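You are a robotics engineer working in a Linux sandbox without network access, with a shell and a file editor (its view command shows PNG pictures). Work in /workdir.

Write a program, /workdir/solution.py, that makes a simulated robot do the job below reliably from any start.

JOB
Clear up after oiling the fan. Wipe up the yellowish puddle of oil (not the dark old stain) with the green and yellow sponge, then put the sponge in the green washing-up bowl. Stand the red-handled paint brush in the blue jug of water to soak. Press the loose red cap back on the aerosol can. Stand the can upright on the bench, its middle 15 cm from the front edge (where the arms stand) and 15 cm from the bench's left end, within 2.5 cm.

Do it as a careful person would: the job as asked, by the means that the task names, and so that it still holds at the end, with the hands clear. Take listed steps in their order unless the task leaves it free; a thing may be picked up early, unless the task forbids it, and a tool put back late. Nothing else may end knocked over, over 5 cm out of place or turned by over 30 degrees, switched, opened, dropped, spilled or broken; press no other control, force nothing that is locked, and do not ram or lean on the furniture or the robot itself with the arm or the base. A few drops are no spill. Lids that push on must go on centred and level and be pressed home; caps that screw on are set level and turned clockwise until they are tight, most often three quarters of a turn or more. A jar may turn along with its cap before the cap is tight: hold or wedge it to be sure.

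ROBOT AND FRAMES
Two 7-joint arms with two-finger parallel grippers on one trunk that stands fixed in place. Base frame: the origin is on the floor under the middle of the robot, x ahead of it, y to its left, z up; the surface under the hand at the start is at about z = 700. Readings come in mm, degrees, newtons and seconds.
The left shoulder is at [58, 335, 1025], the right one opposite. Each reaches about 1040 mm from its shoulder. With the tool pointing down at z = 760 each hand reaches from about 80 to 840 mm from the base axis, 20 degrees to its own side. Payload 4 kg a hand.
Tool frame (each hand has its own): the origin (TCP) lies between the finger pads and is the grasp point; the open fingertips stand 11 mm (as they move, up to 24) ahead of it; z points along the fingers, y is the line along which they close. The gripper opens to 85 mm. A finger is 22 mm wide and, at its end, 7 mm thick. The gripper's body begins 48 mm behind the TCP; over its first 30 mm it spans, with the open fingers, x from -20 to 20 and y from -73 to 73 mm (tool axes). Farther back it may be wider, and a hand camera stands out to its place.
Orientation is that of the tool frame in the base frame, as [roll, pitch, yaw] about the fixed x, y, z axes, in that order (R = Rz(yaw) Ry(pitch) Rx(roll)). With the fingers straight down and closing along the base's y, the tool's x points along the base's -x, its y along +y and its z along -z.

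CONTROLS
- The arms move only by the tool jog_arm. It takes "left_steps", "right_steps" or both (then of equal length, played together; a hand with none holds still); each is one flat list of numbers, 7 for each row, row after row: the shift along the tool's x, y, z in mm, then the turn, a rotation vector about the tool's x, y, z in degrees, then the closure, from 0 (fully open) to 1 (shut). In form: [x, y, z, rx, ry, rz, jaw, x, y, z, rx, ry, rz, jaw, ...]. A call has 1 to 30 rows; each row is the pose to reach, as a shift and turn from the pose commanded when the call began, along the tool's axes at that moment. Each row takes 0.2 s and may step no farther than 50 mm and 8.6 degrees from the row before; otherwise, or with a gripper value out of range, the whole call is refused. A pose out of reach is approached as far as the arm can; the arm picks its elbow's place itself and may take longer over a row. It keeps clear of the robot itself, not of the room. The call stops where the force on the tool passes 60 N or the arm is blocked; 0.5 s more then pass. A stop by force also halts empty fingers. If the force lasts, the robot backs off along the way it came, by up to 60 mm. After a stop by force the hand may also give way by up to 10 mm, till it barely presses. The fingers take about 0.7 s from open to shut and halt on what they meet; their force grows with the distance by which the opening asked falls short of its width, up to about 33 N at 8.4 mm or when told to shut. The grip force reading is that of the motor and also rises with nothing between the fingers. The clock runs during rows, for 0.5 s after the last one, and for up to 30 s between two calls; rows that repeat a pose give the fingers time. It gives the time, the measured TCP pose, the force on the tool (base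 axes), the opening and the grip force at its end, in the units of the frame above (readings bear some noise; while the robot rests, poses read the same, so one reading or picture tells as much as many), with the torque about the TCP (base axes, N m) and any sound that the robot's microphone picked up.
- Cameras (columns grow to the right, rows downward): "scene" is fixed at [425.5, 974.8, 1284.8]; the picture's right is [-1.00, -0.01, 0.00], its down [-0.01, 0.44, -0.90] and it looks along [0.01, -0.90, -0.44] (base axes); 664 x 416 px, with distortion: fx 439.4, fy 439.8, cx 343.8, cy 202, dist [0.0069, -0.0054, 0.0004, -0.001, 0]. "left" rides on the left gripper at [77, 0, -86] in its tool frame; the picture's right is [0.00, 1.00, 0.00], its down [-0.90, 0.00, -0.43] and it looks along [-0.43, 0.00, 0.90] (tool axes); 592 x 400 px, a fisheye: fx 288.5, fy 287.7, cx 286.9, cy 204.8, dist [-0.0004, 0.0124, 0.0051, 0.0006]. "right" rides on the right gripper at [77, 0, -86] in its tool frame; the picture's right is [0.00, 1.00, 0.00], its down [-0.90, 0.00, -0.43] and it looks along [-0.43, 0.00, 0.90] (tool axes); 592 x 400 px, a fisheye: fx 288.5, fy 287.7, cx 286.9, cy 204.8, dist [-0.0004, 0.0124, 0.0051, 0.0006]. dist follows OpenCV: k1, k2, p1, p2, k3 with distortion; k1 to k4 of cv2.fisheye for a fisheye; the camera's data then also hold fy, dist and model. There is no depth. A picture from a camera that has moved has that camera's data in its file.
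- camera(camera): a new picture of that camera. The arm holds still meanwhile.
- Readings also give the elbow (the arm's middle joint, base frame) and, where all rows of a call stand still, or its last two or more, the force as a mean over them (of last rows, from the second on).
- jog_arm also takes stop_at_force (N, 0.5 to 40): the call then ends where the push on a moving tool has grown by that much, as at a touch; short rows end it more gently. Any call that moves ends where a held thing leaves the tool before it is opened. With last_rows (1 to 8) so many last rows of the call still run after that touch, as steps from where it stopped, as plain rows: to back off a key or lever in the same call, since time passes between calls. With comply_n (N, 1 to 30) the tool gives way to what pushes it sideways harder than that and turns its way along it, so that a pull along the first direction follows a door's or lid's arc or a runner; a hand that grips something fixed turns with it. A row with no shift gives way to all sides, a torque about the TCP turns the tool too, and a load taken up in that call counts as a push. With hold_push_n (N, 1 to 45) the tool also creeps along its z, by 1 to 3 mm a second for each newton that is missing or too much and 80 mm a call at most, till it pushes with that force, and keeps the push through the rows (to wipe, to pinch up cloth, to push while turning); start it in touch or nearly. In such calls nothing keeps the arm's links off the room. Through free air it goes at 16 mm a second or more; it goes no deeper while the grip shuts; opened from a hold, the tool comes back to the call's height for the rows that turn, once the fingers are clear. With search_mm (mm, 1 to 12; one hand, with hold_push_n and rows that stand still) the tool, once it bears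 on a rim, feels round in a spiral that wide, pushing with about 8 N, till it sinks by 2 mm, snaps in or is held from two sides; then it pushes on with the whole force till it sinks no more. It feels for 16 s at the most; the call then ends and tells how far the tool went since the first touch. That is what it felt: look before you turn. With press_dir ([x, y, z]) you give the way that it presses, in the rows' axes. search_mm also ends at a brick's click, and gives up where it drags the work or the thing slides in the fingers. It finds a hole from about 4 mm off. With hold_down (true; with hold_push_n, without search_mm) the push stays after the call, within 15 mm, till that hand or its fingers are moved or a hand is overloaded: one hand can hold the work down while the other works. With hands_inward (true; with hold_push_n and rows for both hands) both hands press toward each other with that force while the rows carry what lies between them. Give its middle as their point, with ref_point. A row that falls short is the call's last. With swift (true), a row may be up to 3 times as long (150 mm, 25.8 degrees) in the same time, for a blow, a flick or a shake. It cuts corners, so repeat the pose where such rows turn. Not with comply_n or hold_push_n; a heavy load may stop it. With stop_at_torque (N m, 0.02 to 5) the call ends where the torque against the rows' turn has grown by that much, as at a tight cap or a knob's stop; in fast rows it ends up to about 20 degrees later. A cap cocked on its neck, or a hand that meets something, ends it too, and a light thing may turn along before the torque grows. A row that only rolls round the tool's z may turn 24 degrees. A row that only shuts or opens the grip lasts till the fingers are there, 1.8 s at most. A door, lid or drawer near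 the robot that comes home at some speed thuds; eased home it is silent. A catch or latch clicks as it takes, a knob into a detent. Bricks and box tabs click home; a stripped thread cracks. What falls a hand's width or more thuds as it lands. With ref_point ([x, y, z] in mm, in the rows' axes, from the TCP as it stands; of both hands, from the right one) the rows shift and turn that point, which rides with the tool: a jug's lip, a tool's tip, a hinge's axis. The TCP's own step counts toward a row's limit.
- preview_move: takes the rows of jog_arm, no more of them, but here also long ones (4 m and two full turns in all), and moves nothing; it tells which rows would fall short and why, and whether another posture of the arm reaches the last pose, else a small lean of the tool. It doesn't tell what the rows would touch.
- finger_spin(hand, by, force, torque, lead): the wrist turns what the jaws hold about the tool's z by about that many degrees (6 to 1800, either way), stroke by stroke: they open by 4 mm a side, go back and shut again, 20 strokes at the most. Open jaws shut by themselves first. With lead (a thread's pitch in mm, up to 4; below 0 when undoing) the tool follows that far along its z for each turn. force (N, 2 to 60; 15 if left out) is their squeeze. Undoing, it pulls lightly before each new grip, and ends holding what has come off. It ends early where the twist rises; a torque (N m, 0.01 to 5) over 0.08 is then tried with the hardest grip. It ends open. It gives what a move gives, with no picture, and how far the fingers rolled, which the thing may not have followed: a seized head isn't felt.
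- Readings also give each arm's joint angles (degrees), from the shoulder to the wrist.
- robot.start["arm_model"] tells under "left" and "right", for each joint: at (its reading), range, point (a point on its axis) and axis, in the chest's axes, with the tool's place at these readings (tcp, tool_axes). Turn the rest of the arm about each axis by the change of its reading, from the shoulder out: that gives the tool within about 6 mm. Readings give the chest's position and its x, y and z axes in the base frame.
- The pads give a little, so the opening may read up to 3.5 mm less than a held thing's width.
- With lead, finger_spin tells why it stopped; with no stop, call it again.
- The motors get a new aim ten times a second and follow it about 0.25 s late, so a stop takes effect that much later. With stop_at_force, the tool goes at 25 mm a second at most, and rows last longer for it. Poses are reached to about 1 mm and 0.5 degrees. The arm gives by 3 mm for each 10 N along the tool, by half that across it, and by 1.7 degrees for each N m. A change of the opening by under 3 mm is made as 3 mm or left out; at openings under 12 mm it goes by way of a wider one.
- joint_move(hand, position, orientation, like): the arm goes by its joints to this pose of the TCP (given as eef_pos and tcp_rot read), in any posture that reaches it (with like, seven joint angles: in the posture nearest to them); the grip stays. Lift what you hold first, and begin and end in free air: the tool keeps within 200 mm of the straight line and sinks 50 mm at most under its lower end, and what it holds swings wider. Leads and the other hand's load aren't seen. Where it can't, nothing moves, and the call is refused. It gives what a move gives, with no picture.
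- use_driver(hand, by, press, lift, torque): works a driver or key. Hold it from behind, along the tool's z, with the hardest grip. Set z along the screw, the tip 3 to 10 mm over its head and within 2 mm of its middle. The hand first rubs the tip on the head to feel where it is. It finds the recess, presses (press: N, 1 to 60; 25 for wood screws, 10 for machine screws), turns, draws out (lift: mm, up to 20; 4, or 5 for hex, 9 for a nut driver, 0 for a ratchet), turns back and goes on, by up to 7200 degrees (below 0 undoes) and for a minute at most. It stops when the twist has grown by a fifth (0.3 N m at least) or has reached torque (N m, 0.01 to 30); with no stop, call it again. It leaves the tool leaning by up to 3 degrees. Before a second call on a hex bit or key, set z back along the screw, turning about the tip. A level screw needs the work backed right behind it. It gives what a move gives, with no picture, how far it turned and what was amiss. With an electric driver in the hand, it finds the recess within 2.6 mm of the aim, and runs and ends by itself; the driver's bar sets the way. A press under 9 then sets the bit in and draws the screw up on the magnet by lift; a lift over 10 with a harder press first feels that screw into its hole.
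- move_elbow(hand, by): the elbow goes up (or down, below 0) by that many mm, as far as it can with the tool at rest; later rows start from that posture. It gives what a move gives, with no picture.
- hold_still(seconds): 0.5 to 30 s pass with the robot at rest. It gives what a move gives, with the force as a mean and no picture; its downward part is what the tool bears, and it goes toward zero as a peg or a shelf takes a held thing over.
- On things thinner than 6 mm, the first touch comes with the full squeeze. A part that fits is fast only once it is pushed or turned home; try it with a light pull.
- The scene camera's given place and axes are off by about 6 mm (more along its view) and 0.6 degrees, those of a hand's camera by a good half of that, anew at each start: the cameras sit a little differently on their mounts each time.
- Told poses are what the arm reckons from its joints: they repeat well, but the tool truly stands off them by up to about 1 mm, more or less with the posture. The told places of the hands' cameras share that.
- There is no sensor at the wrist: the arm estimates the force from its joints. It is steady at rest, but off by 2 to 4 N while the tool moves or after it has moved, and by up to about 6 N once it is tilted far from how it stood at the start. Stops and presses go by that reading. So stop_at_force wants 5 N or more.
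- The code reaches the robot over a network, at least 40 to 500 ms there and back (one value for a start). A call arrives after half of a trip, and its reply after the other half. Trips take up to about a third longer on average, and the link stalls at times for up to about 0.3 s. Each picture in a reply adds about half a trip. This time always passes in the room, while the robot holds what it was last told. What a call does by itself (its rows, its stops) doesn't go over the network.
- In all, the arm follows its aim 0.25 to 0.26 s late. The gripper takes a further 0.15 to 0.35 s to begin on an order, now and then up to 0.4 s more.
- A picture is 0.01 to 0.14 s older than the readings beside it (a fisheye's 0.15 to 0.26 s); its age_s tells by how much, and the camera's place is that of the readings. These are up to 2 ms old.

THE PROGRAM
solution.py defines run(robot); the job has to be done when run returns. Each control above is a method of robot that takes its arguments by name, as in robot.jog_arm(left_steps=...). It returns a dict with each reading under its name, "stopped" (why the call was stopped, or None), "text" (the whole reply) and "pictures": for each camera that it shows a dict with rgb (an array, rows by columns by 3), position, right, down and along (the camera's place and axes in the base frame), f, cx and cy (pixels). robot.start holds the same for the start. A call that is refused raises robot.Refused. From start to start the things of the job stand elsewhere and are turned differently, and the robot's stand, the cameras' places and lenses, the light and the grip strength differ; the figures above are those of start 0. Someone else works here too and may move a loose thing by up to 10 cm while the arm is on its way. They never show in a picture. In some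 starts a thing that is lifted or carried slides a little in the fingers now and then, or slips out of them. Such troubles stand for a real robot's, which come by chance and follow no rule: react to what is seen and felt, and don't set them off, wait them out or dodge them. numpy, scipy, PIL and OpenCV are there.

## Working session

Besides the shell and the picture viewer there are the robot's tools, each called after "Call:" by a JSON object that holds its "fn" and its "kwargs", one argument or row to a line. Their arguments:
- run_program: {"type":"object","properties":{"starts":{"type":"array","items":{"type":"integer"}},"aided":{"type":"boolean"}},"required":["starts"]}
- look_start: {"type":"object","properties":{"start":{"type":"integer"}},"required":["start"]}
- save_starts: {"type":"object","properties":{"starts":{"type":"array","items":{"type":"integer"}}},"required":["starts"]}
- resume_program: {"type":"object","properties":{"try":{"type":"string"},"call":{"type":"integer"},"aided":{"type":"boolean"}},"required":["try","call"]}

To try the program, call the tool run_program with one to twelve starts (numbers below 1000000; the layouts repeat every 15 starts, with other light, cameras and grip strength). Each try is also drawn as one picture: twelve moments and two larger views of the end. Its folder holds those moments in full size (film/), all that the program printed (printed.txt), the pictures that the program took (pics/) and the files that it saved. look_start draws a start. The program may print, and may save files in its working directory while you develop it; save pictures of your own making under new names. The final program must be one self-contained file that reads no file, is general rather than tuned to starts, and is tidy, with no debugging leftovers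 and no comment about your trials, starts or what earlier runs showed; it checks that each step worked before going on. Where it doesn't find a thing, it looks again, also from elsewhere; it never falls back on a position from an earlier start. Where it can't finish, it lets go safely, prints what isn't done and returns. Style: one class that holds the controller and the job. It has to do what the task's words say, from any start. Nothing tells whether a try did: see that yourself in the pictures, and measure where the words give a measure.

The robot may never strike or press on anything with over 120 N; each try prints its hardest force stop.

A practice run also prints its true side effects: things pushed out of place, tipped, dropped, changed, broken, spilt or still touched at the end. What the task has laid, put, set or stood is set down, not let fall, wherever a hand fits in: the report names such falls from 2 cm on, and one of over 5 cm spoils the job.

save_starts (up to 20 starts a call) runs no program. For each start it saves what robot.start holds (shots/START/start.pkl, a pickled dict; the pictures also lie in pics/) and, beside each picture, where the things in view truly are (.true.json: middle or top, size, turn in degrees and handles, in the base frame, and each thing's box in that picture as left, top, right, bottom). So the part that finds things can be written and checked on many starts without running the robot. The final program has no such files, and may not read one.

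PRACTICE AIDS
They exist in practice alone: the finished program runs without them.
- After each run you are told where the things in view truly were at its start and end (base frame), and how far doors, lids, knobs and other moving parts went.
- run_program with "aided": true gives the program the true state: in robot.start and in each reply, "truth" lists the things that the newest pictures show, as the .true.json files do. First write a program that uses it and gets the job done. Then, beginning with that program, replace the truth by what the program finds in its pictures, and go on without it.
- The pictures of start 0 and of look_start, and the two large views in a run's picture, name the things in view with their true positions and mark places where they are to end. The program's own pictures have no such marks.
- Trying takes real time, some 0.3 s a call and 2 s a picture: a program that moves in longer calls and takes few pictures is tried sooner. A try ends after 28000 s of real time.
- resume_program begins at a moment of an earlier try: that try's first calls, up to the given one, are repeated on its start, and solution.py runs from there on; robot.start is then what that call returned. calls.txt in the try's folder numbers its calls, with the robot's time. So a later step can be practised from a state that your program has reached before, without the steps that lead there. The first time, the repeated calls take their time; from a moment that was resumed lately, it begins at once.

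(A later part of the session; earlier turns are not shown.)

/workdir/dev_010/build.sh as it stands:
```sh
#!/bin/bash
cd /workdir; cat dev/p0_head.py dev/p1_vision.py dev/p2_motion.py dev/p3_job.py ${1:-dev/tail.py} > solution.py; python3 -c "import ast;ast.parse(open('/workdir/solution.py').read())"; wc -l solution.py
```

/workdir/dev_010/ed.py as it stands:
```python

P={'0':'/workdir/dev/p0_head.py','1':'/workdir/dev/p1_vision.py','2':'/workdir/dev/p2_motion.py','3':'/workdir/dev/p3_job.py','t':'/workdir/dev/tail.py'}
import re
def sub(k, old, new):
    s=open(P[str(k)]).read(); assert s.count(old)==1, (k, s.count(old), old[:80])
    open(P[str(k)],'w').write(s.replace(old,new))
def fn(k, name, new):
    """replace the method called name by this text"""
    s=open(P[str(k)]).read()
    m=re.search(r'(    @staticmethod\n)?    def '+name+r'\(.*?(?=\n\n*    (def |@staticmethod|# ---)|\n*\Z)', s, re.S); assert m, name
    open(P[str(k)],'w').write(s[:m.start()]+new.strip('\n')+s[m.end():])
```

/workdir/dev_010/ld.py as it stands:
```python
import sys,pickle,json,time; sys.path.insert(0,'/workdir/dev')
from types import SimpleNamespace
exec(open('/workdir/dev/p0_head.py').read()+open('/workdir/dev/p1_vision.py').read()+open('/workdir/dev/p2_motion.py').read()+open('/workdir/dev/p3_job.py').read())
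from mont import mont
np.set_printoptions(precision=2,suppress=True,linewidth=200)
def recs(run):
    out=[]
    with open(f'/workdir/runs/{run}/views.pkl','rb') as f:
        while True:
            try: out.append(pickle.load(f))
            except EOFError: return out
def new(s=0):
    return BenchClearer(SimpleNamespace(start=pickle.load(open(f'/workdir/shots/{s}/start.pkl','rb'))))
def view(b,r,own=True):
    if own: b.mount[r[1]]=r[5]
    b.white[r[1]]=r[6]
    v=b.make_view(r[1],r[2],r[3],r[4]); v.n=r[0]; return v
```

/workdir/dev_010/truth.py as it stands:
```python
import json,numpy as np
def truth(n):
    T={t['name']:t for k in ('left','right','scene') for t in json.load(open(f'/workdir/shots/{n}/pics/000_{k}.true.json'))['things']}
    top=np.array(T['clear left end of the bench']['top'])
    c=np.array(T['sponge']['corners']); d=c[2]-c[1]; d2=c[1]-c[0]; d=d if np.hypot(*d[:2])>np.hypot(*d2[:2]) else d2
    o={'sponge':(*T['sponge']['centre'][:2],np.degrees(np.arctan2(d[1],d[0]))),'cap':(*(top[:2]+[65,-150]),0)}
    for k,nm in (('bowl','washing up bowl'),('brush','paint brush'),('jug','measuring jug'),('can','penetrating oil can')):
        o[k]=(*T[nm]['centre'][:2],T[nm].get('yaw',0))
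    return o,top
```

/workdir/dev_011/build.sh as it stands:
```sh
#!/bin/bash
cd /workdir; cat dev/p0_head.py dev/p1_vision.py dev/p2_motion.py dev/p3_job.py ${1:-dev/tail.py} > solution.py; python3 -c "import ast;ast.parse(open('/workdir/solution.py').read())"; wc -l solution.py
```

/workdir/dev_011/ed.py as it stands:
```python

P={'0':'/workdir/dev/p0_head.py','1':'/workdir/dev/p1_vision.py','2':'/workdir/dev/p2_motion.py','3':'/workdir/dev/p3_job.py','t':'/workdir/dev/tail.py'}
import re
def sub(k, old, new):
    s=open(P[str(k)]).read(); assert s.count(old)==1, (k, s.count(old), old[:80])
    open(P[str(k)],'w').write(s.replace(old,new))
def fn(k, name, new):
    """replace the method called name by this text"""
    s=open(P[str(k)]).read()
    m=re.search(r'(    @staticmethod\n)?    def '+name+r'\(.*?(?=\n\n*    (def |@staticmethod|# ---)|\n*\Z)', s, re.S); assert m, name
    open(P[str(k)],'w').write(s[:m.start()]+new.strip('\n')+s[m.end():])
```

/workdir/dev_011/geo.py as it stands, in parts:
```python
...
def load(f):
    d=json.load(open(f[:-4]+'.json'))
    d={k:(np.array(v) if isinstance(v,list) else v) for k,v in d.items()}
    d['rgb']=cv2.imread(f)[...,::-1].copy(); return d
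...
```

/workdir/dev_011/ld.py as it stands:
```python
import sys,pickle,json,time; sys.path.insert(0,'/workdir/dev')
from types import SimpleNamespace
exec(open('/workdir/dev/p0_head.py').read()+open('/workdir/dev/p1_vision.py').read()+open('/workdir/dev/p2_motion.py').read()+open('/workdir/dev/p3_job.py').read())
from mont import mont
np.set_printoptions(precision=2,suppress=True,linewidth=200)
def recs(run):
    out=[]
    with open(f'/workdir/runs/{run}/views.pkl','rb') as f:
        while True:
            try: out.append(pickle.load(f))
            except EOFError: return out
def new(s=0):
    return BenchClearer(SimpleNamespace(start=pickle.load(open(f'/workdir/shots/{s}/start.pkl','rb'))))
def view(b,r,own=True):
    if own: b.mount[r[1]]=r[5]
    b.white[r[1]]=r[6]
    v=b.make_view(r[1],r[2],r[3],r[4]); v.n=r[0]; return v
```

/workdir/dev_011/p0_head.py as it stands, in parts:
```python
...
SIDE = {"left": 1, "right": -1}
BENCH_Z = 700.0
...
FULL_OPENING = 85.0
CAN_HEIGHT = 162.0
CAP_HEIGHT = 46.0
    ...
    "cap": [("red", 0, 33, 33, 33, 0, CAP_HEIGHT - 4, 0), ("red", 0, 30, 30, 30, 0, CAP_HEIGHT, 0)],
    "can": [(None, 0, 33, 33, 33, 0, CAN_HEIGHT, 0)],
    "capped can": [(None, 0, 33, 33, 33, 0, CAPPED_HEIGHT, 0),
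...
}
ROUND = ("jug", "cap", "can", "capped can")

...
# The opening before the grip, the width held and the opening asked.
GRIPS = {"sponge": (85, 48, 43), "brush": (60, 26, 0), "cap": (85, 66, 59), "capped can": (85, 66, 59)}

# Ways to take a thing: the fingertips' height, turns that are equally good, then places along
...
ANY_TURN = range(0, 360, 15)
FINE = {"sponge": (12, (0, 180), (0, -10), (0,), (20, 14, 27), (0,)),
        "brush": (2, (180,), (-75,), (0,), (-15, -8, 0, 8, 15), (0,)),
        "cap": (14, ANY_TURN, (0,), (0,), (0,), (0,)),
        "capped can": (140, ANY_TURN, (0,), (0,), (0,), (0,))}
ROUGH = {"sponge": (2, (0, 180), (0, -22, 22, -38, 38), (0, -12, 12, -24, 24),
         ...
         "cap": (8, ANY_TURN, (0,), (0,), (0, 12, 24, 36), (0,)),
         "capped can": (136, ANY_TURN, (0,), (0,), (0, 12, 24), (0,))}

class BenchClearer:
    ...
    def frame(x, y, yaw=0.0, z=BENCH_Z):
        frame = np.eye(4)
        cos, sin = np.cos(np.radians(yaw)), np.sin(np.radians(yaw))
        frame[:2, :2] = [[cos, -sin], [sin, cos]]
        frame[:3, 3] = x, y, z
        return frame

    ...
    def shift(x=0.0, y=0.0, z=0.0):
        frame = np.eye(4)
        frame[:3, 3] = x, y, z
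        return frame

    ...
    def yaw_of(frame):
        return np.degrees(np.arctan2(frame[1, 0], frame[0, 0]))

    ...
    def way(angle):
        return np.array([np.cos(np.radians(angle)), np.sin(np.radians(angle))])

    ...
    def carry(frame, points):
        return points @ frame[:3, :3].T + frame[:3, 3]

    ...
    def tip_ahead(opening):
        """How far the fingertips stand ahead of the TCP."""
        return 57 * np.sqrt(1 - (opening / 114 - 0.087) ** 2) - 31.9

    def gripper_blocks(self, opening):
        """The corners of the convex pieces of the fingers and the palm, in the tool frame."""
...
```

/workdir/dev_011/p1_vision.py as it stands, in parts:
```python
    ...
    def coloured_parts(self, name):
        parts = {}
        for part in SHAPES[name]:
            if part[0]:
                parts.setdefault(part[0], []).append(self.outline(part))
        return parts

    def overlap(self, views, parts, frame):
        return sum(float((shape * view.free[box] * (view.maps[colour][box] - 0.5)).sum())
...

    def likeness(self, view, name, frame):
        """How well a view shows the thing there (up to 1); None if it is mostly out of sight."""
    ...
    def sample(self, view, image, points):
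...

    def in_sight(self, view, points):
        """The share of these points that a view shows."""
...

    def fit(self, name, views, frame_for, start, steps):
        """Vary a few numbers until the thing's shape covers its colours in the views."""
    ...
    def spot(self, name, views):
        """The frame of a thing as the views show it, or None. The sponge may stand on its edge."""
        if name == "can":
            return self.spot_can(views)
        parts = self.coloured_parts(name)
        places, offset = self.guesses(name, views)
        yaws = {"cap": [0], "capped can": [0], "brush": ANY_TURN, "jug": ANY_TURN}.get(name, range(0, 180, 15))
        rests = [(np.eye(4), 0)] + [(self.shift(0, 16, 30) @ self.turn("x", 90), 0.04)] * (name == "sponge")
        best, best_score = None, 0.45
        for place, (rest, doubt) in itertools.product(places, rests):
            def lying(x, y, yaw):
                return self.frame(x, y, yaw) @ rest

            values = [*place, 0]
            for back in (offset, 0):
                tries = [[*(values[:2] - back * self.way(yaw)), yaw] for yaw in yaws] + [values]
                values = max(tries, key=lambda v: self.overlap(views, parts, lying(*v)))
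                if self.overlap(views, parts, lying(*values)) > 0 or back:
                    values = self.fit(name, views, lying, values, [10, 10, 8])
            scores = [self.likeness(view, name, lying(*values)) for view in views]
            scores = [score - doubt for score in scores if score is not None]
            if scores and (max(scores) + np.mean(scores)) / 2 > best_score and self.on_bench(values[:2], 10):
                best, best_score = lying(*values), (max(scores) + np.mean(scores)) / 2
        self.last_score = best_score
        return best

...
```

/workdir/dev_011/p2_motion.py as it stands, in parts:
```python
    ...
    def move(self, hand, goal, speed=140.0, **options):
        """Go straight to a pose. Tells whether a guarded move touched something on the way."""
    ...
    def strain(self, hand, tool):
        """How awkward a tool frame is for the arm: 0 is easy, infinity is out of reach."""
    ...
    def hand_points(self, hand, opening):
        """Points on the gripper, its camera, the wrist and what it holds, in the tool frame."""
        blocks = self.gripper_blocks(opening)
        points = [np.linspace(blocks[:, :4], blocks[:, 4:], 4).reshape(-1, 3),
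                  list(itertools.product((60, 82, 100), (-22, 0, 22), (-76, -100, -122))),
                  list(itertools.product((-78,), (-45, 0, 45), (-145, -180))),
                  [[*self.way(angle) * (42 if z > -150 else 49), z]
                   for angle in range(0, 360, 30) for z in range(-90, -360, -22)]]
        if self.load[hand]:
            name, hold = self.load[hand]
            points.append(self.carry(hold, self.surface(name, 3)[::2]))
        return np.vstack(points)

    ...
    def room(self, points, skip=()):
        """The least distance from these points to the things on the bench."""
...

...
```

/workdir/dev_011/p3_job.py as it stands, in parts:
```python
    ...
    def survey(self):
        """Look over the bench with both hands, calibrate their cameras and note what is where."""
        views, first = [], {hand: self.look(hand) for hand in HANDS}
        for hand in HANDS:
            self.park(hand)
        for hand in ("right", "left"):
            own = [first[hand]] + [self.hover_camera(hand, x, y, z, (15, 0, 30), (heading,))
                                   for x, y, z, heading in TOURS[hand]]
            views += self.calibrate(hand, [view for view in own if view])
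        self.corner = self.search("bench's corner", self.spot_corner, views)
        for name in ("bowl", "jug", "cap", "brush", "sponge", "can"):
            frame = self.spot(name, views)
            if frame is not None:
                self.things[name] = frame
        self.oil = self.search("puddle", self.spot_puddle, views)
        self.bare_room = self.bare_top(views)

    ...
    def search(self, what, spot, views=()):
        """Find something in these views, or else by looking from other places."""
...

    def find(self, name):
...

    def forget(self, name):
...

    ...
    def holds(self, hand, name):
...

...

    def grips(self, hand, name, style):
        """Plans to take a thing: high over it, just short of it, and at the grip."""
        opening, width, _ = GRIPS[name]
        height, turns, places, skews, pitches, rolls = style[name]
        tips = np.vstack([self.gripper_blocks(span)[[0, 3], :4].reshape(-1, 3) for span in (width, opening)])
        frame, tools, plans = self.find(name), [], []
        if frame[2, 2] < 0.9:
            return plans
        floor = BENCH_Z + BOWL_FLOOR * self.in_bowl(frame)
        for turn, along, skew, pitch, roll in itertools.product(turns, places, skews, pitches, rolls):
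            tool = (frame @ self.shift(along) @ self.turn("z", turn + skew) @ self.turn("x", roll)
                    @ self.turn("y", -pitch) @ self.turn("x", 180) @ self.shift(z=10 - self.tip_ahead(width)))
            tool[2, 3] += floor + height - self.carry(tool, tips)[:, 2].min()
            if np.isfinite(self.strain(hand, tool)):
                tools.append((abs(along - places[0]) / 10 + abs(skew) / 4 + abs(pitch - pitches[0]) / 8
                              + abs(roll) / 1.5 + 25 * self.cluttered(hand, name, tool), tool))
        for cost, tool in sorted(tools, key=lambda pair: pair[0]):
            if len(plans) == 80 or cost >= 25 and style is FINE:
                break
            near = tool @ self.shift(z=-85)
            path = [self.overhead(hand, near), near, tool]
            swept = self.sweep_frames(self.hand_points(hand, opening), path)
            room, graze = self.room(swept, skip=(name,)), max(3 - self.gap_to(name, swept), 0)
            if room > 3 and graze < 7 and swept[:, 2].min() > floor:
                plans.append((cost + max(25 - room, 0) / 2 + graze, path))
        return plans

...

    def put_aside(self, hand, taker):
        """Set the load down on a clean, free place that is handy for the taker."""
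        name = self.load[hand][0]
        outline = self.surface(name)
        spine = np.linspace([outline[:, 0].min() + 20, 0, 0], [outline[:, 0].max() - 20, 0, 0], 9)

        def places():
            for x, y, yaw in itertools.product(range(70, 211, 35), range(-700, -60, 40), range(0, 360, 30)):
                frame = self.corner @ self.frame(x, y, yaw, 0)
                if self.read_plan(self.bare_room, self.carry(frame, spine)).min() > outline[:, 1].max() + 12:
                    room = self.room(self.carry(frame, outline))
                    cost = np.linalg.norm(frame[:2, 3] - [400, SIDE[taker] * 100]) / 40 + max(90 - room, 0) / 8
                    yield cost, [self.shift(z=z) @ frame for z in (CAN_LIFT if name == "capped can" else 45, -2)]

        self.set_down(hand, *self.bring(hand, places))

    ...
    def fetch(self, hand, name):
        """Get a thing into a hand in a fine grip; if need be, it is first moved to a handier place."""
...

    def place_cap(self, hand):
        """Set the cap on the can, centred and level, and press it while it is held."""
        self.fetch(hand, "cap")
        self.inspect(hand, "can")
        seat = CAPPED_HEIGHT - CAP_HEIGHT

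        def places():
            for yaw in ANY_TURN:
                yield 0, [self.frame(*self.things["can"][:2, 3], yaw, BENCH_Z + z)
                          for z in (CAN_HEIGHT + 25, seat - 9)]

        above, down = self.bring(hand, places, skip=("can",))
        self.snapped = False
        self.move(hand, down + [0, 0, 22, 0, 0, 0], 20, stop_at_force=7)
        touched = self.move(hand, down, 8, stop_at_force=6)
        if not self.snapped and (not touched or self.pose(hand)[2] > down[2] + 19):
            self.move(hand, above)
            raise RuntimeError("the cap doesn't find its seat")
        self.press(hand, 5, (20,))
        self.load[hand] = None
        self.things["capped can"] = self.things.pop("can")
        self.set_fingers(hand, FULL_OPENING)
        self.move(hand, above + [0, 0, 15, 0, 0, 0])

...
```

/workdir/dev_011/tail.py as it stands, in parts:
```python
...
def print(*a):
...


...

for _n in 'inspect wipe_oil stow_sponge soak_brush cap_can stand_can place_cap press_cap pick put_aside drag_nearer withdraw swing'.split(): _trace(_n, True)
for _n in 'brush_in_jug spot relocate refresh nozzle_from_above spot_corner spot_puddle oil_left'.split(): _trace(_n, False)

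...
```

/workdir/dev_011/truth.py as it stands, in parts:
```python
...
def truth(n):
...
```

View /tmp/m.png

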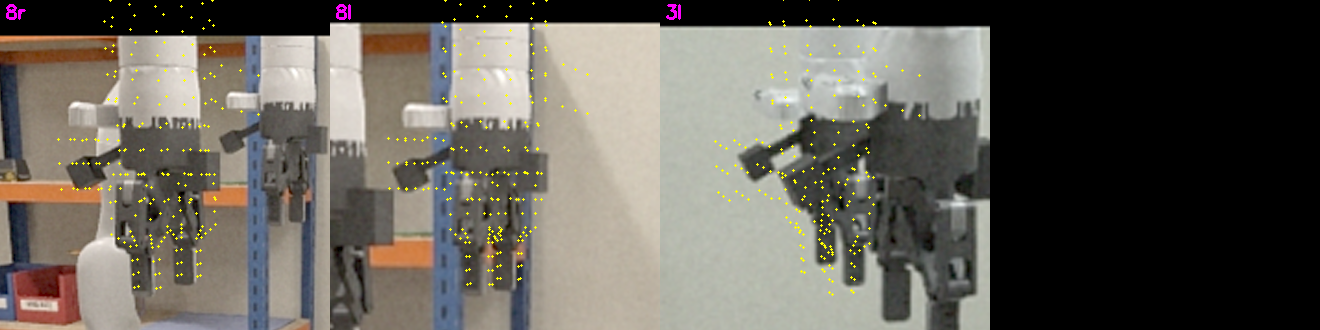

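```bash
cd /workdir/dev && python3 - <<'E'
from ed import *
sub(2,'''                  list(itertools.product((-78,), (-45, 0, 45), (-145, -180))),
''','''                  list(itertools.product((60, 90), (-45, 0, 45), (-130, -155))),
                  list(itertools.product((-58,), (-28, 0, 28), (-68, -90, -112))),
''')
E
cd /workdir; cat > dev/capt.py <<'E'
import sys,glob,re,os; sys.path.insert(0,'/workdir/dev')
from ld import *
from truth import truth
out=[]
for d in sorted(glob.glob('/workdir/runs/009_*')+glob.glob('/workdir/runs/01[01]_*')):
    run=os.path.basename(d); n=int(run.split('start')[1]); b=new(n%15); R=recs(run)
    for r in R:
        if 'cap' not in r[7] or (n==83 and r[0]>200 and r[0]%3): continue
        v=view(b,r); f=r[7]['cap']; dist=np.linalg.norm(v.position-f[:3,3])
        if dist>520 or (b.likeness(v,'cap',f) or 0)<0.5: continue
        f=b.frame(*b.fit('cap',[v],lambda x,y:b.frame(x,y),f[:2,3],[4,4]))
        disc=np.array([[*(ra*b.way(a)),46] for ra in (6,14,22) for a in range(0,360,15)])
        if b.in_sight(v,b.carry(f,disc))<0.9: continue
        c=b.sample(v,v.rgb,b.carry(f,disc))
        out.append((n,r[0],n==83 and r[0]>156,round(dist),*np.percentile(c[:,0],[15,50]).round(2).tolist(),round(float(np.median(c[:,1])),2)))
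up=np.array([o[4:] for o in out if not o[2]]); dn=np.array([o[4:] for o in out if o[2]])
print(len(up),len(dn)); print(np.percentile(up,[0,2,10,50,100],axis=0)); print(np.percentile(dn,[0,50,90,100],axis=0))
for o in sorted([o for o in out if not o[2]],key=lambda o:o[4])[:6]: print(o)
E
python3 dev/capt.py
```

```text
371 31
[[0.47 0.56 0.14]
 [0.67 0.8  0.22]
 [0.85 0.9  0.24]
 [0.97 1.   0.35]
 [1.24 1.24 0.96]]
[[0.15 0.24 0.02]
 [0.27 0.39 0.06]
 [0.31 0.45 0.14]
 [0.41 0.46 0.15]]
(63, 146, False, 216, 0.47, 0.56, 0.14)
(84, 82, False, 399, 0.48, 1.02, 0.44)
(75, 158, False, 211, 0.5, 0.6, 0.14)
(66, 136, False, 222, 0.53, 0.63, 0.16)
(60, 142, False, 220, 0.57, 0.68, 0.16)
(48, 141, False, 216, 0.63, 0.81, 0.23)
```

```bash
cd /workdir/dev && python3 - <<'E'
from ed import *
sub(0,'''    "can": [(None, 0, 33, 33, 33, 0, CAN_HEIGHT, 0)],''','''    "upturned cap": [("red", 0, 33, 33, 33, 4, CAP_HEIGHT, 0), ("red", 0, 30, 30, 30, 0, CAP_HEIGHT, 0)],
    "lying cap": [("red", 0, CAP_HEIGHT / 2, width, 2, 33 - depth, 33 + depth, 0)
                  for width, depth in ((33, 8), (29, 19), (19, 29), (8, 33))],
    "can": [(None, 0, 33, 33, 33, 0, CAN_HEIGHT, 0)],''')
sub(0,'''ROUND = ("jug", "cap", "can", "capped can")''','''ROUND = ("jug", "cap", "upturned cap", "can", "capped can")

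# The ways in which the cap can rest, each a quarter turn from the next, and the height of its middle.
CAP_RESTS = {"upturned cap": CAP_HEIGHT / 2, "lying cap": 33.0, "cap": CAP_HEIGHT / 2}''')
sub(0,'''GRIPS = {"sponge": (85, 48, 43), "brush": (60, 26, 0), "cap": (85, 66, 59), "capped can": (85, 66, 59)}''',
'''GRIPS = {"sponge": (85, 48, 43), "brush": (60, 26, 0),
         **dict.fromkeys([*CAP_RESTS, "capped can"], (85, 66, 59))}''')
sub(0,'''        "capped can": (140, ANY_TURN, (0,), (0,), (0,), (0,))}''','''        "upturned cap": (7, ANY_TURN, (0,), (0,), (48, 54), (0,)),
        "lying cap": (18, (0,), (0,), (0,), (48, 54), (0,)),
        "capped can": (140, ANY_TURN, (0,), (0,), (0,), (0,))}''')
sub(0,'''         "capped can": (136,''','''         "upturned cap": (8, ANY_TURN, (0,), (0,), (0, 12, 24, 36), (0,)),
         "lying cap": (18, (0, 180), (0,), (0,), (0, -15, 15, -30, 30), (0, -10, 10)),
         "capped can": (136,''')
sub(1,'''        yaws = {"cap": [0], "capped can": [0], "brush": ANY_TURN, "jug": ANY_TURN}.get(name, range(0, 180, 15))''',
'''        yaws = ANY_TURN if name in ("brush", "jug") else [0] if name in ROUND else ANY_TURN[:12]''')
sub(1,'''    @staticmethod
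    def ring(inner''','''    def spot_cap(self, views):
        """How the cap rests and its frame, or None. Its hollow looks darker than its top."""
        frames = {name: self.spot(name, views) for name in ("cap", "lying cap")}
        scores = {name: self.overlap(views, self.coloured_parts(name), frame)
                  for name, frame in frames.items() if frame is not None}
        if not scores:
            return None
        name = max(scores, key=scores.get)
        top = self.carry(frames[name], np.array([[*radius * self.way(angle), CAP_HEIGHT]
                                                 for radius in (6, 14, 22) for angle in ANY_TURN]))
        reds = [np.median(self.sample(view, view.rgb, top)[:, 0]) for view in views if self.in_sight(view, top) > 0.9]
        self.last_score = list(scores.values()), reds
        if not reds:
            return None
        return "upturned cap" if name == "cap" and np.mean(reds) < 0.65 else name, frames[name]

    @staticmethod
    def ring(inner''')
sub(3,'''    def grips(self, hand, name, style):
        """Plans to take a thing: high over it, just short of it, and at the grip."""
        opening, width, _ = GRIPS[name]
        height, turns, places, skews, pitches, rolls = style[name]
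        tips = np.vstack([self.gripper_blocks(span)[[0, 3], :4].reshape(-1, 3) for span in (width, opening)])
        frame, tools, plans = self.find(name), [], []
''','''    def grip_frame(self, name, frame, z, turn, along, skew, pitch, roll):
        """The tool frame of a grip on a thing, with the lowest fingertip at the height z."""
        opening, width, _ = GRIPS[name]
        tips = np.vstack([self.gripper_blocks(span)[[0, 3], :4].reshape(-1, 3) for span in (width, opening)])
        tool = (frame @ self.shift(along) @ self.turn("z", turn + skew) @ self.turn("x", roll)
                @ self.turn("y", -pitch) @ self.turn("x", 180) @ self.shift(z=10 - self.tip_ahead(width)))
        return self.shift(z=z - self.carry(tool, tips)[:, 2].min()) @ tool

    def grips(self, hand, name, style):
        """Plans to take a thing: high over it, just short of it, and at the grip."""
        opening = GRIPS[name][0]
        height, turns, places, skews, pitches, rolls = style[name]
        frame, tools, plans = self.find(name), [], []
''')
sub(3,'''            tool = (frame @ self.shift(along) @ self.turn("z", turn + skew) @ self.turn("x", roll)
                    @ self.turn("y", -pitch) @ self.turn("x", 180) @ self.shift(z=10 - self.tip_ahead(width)))
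            tool[2, 3] += floor + height - self.carry(tool, tips)[:, 2].min()
''','''            tool = self.grip_frame(name, frame, floor + height, turn, along, skew, pitch, roll)
''')
sub(3,'''    def put_aside(self, hand, taker):''','''    def unhandy(self, hand, name, frame):
        """The cost of the plainest fine grip on a thing, if it lay there."""
        height, turns, *choices = FINE[name]
        points, costs = self.hand_points(hand, FULL_OPENING), [30]
        for turn in turns[::len(turns) // 4 or 1]:
            tool = self.grip_frame(name, frame, BENCH_Z + height, turn, *(choice[0] for choice in choices))
            if self.strain(hand, tool) < min(costs):
                costs.append(self.strain(hand, tool) + max(25 - self.room(self.carry(tool, points)), 0))
        return min(costs)

    def put_aside(self, hand, taker):''')
sub(3,'''                    cost = np.linalg.norm(frame[:2, 3] - [400, SIDE[taker] * 100]) / 40 + max(90 - room, 0) / 8
''','''                    cost = (np.linalg.norm(frame[:2, 3] - [400, SIDE[taker] * 100]) / 40 + max(90 - room, 0) / 8
                            + self.unhandy(taker, name, frame))
''')
sub(3,'''    def place_cap(self, hand):
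        """Set the cap on the can, centred and level, and press it while it is held."""
        self.fetch(hand, "cap")''','''    def right_cap(self, hand):
        """If the cap has fallen over, turn it by quarters: take it at a slant, set it down at the other slant."""
        rests = list(CAP_RESTS)
        for _ in range(6):
            name = next((name for name in rests if name in self.things), None)
            if name is None:
                name, self.things[name] = self.search("cap", self.spot_cap)
            if name == "cap":
                return
            self.fetch(hand, name)
            tool, turned = self.tool(hand), rests[rests.index(name) + 1]
            x, y, z = self.carry(tool @ self.load[hand][1], np.array([0, 0, CAP_RESTS[name]]))
            frame = self.frame(x, y, self.yaw_of(tool), z) @ self.turn("y", -90) @ self.shift(z=-CAP_RESTS[turned])
            self.load[hand] = turned, np.linalg.inv(tool) @ frame
            self.put_aside(hand, hand)
            if turned == "cap":
                self.forget("cap")
        raise RuntimeError("the cap can't be turned the right way up")

    def place_cap(self, hand):
        """Set the cap on the can, centred and level, and press it while it is held."""
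        if not self.holds(hand, "cap"):
            self.right_cap(hand)
        self.fetch(hand, "cap")''')
sub(3,'''            self.move(hand, above)
            raise RuntimeError("the cap doesn't find its seat")''','''            self.move(hand, above)
            self.put_aside(hand, hand)
            self.forget("cap")
            raise RuntimeError("the cap doesn't find its seat")''')
sub(3,'''        for name in ("bowl", "jug", "cap", "brush", "sponge", "can"):
''','''        self.things.update(filter(None, [self.spot_cap(views)]))
        for name in ("bowl", "jug", "brush", "sponge", "can"):
''')
sub('t',"for _n in 'brush_in_jug spot ","for _n in 'brush_in_jug spot_cap spot ")
sub('t',"place_cap press_cap","place_cap right_cap press_cap")
E
cd /workdir; dev/build.sh; cat > dev/capt2.py <<'E'
import sys,glob,re,os; sys.path.insert(0,'/workdir/dev')
from ld import *
from truth import truth
for d in sorted(glob.glob('/workdir/runs/01[01]_*'))[::2]+['/workdir/runs/011_start83']:
    run=os.path.basename(d); n=int(run.split('start')[1]); o,top=truth(n%15)
    b=new(n%15); b.corner=b.frame(*(top[:2]+[-255,270])); R=recs(run); b.mount.update({r[1]:r[5] for r in R})
    sets=[R[:8]]+[[R[i],R[j]] for i,j in ((2,4),(6,7),(3,6))]
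    if n==83: sets=[[r for r in R if r[0] in p] for p in ((163,167),(163,170),(170,271),(163,))]
    for S in sets:
        t=time.time(); V=[view(b,r,False) for r in S]; r=b.spot_cap(V); q=b.last_score
        print(n,r and (r[0],(r[1][:2,3]-o['cap'][:2]).round()), np.round(q[0]) if r else '', np.round(q[1],2) if r else '', end=' | ')
    print()
E
python3 dev/capt2.py
```

```text
1530 solution.py
58 ('cap', array([-1.,  1.])) [6104. 5052.] [1.24 0.96 1.1  1.08 0.98 1.08 1.14 1.04] | 58 ('cap', array([-1.,  1.])) [1318. 1110.] [1.1  0.97] | 58 ('cap', array([-2.,  0.])) [1796. 1458.] [1.14 1.04] | 58 ('cap', array([-1.,  1.])) [2989. 2544.] [1.08 1.14] | 
61 ('cap', array([-0., -0.])) [5066. 4310.] [1.1  0.92 0.87 0.95 1.02 1.18 1.  ] | 61 ('cap', array([-1.,  1.])) [1321. 1187.] [0.87 0.95] | 61 ('cap', array([ 1., -2.])) [1357. 1061.] [1.2 1. ] | 61 ('cap', array([-0., -0.])) [1945. 1660.] [1.18] | 
63 ('cap', array([1., 0.])) [4474. 3755.] [1.07 1.   1.05 0.9  0.95 0.95] | 63 ('cap', array([2., 1.])) [869. 745.] [1.05] | 63 ('cap', array([-0., -1.])) [2247. 1950.] [0.95 0.95] | 63 ('cap', array([0., 0.])) [1656. 1456.] [0.95] | 
66 ('cap', array([-2.,  1.])) [5031. 4190.] [1.19 0.89 0.94 1.01 0.98 0.96] | 66 ('cap', array([-0.,  3.])) [967. 879.] [0.93] | 66 ('cap', array([-3., -0.])) [2050. 1691.] [0.98 0.96] | 66 ('cap', array([-2.,  0.])) [2282. 1923.] [0.98] | 
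68 ('cap', array([-1.,  0.])) [4820. 4119.] [1.02 0.8  0.85 0.81 0.96 0.9  0.86] | 68 ('cap', array([-0.,  0.])) [1223. 1111.] [0.85 0.81] | 68 ('cap', array([-2.,  1.])) [2217. 1963.] [0.9  0.87] | 68 ('cap', array([-2.,  1.])) [1539. 1402.] [0.9] | 
71 ('cap', array([-0.,  0.])) [5470. 4323.] [1.04 1.   1.01 0.85 0.92 0.87] | 71 ('cap', array([-0.,  1.])) [1069.  953.] [1.01] | 71 ('cap', array([-1.,  0.])) [2055. 1696.] [0.93 0.87] | 71 ('cap', array([-0.,  0.])) [2418. 1924.] [0.93] | 
75 ('cap', array([-1.,  0.])) [4482. 3739.] [1.16 0.98 0.98 0.98 0.94 0.9 ] | 75 ('cap', array([-2.,  1.])) [779. 705.] [0.98] | 75 ('cap', array([-0., -0.])) [2311. 2008.] [0.94 0.9 ] | 75 ('cap', array([-0.,  0.])) [1752. 1508.] [0.93] | 
77 ('cap', array([-1.,  2.])) [5525. 4309.] [1.18 0.95 1.05 1.04 0.97 1.02] | 77 ('cap', array([-2.,  1.])) [1121.  999.] [1.05] | 77 ('cap', array([-1.,  2.])) [2203. 1822.] [0.97 1.02] | 77 ('cap', array([-1.,  2.])) [2450. 1910.] [0.97] | 
79 ('cap', array([-0.,  0.])) [4686. 3876.] [1.09 0.99 0.97 1.02 1.01 1.04] | 79 ('cap', array([-1., -1.])) [1193. 1078.] [0.97] | 79 ('cap', array([-0.,  1.])) [2196. 1922.] [1.01 1.04] | 79 ('cap', array([-0.,  2.])) [1522. 1370.] [1.01] | 
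81 ('cap', array([-1.,  1.])) [5211. 4127.] [1.15 0.84 0.91 1.06 1.03 1.1 ] | 81 ('cap', array([-2.,  1.])) [996. 892.] [0.91] | 81 ('cap', array([-1.,  0.])) [2058. 1719.] [1.03 1.1 ] | 81 ('cap', array([-1.,  1.])) [2318. 1858.] [1.03] | 
83 ('upturned cap', array([-229.,    7.])) [831. 786.] [0.44] | 83 ('upturned cap', array([-224.,    8.])) [2640. 2453.] [0.42 0.4 ] | 83 ('upturned cap', array([-224.,    7.])) [6519. 5967.] [0.4  0.26] | 83 ('upturned cap', array([-229.,    5.])) [785. 749.] [0.44] | 
85 ('cap', array([ 0., -0.])) [4827. 4018.] [1.04 1.09 1.01 1.11 1.   1.04] | 85 ('cap', array([2., 1.])) [984. 877.] [1.01] | 85 ('cap', array([-1., -1.])) [2078. 1707.] [1.   1.05] | 85 ('cap', array([-0., -0.])) [2276. 1895.] [1.] | 
83 ('upturned cap', array([-229.,    7.])) [831. 786.] [0.44] | 83 ('upturned cap', array([-224.,    8.])) [2640. 2453.] [0.42 0.4 ] | 83 ('upturned cap', array([-224.,    7.])) [6519. 5967.] [0.4  0.26] | 83 ('upturned cap', array([-229.,    5.])) [785. 749.] [0.44] | 
```

```bash
cd /workdir; ls; ls dev; ls runs | tail -40; wc -l dev/p*.py dev/tail.py solution.py
```

```text
dev
dev_006
dev_010
dev_011
pics
runs
shots
solution.py
start0
bij.py
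build.sh
cant.py
cant2.py
cant3.py
canv.py
capt.py
capt2.py
clut.py
ed.py
geo.py
ld.py
lg.sh
m1.png
m2.png
m3.png
mock0.py
mont.py
oil.py
oilv.py
old_p0.py
old_p1.py
old_p2.py
p0_head.py
p1_vision.py
p2_motion.py
p3_job.py
pv.py
t1.py
t2.py
t3.py
t4.py
t5.py
tab.py
tail.py
test_find.py
truth.py
x1.py
x2.py
007_start40
007_start42
007_start43
007_start44
009_start46
009_start47
009_start48
009_start49
009_start50
009_start51
009_start53
009_start54
009_start55
009_start56
009_start57
009_start59
010_start58
010_start60
010_start61
010_start62
010_start63
010_start64
010_start66
010_start67
010_start68
010_start69
010_start71
010_start74
011_start75
011_start76
011_start77
011_start78
011_start79
011_start80
011_start81
011_start82
011_start83
011_start84
011_start85
011_start87
   198 dev/p0_head.py
   395 dev/p1_vision.py
   289 dev/p2_motion.py
   562 dev/p3_job.py
    17 dev/pv.py
    86 dev/tail.py
  1530 solution.py
  3077 total
```

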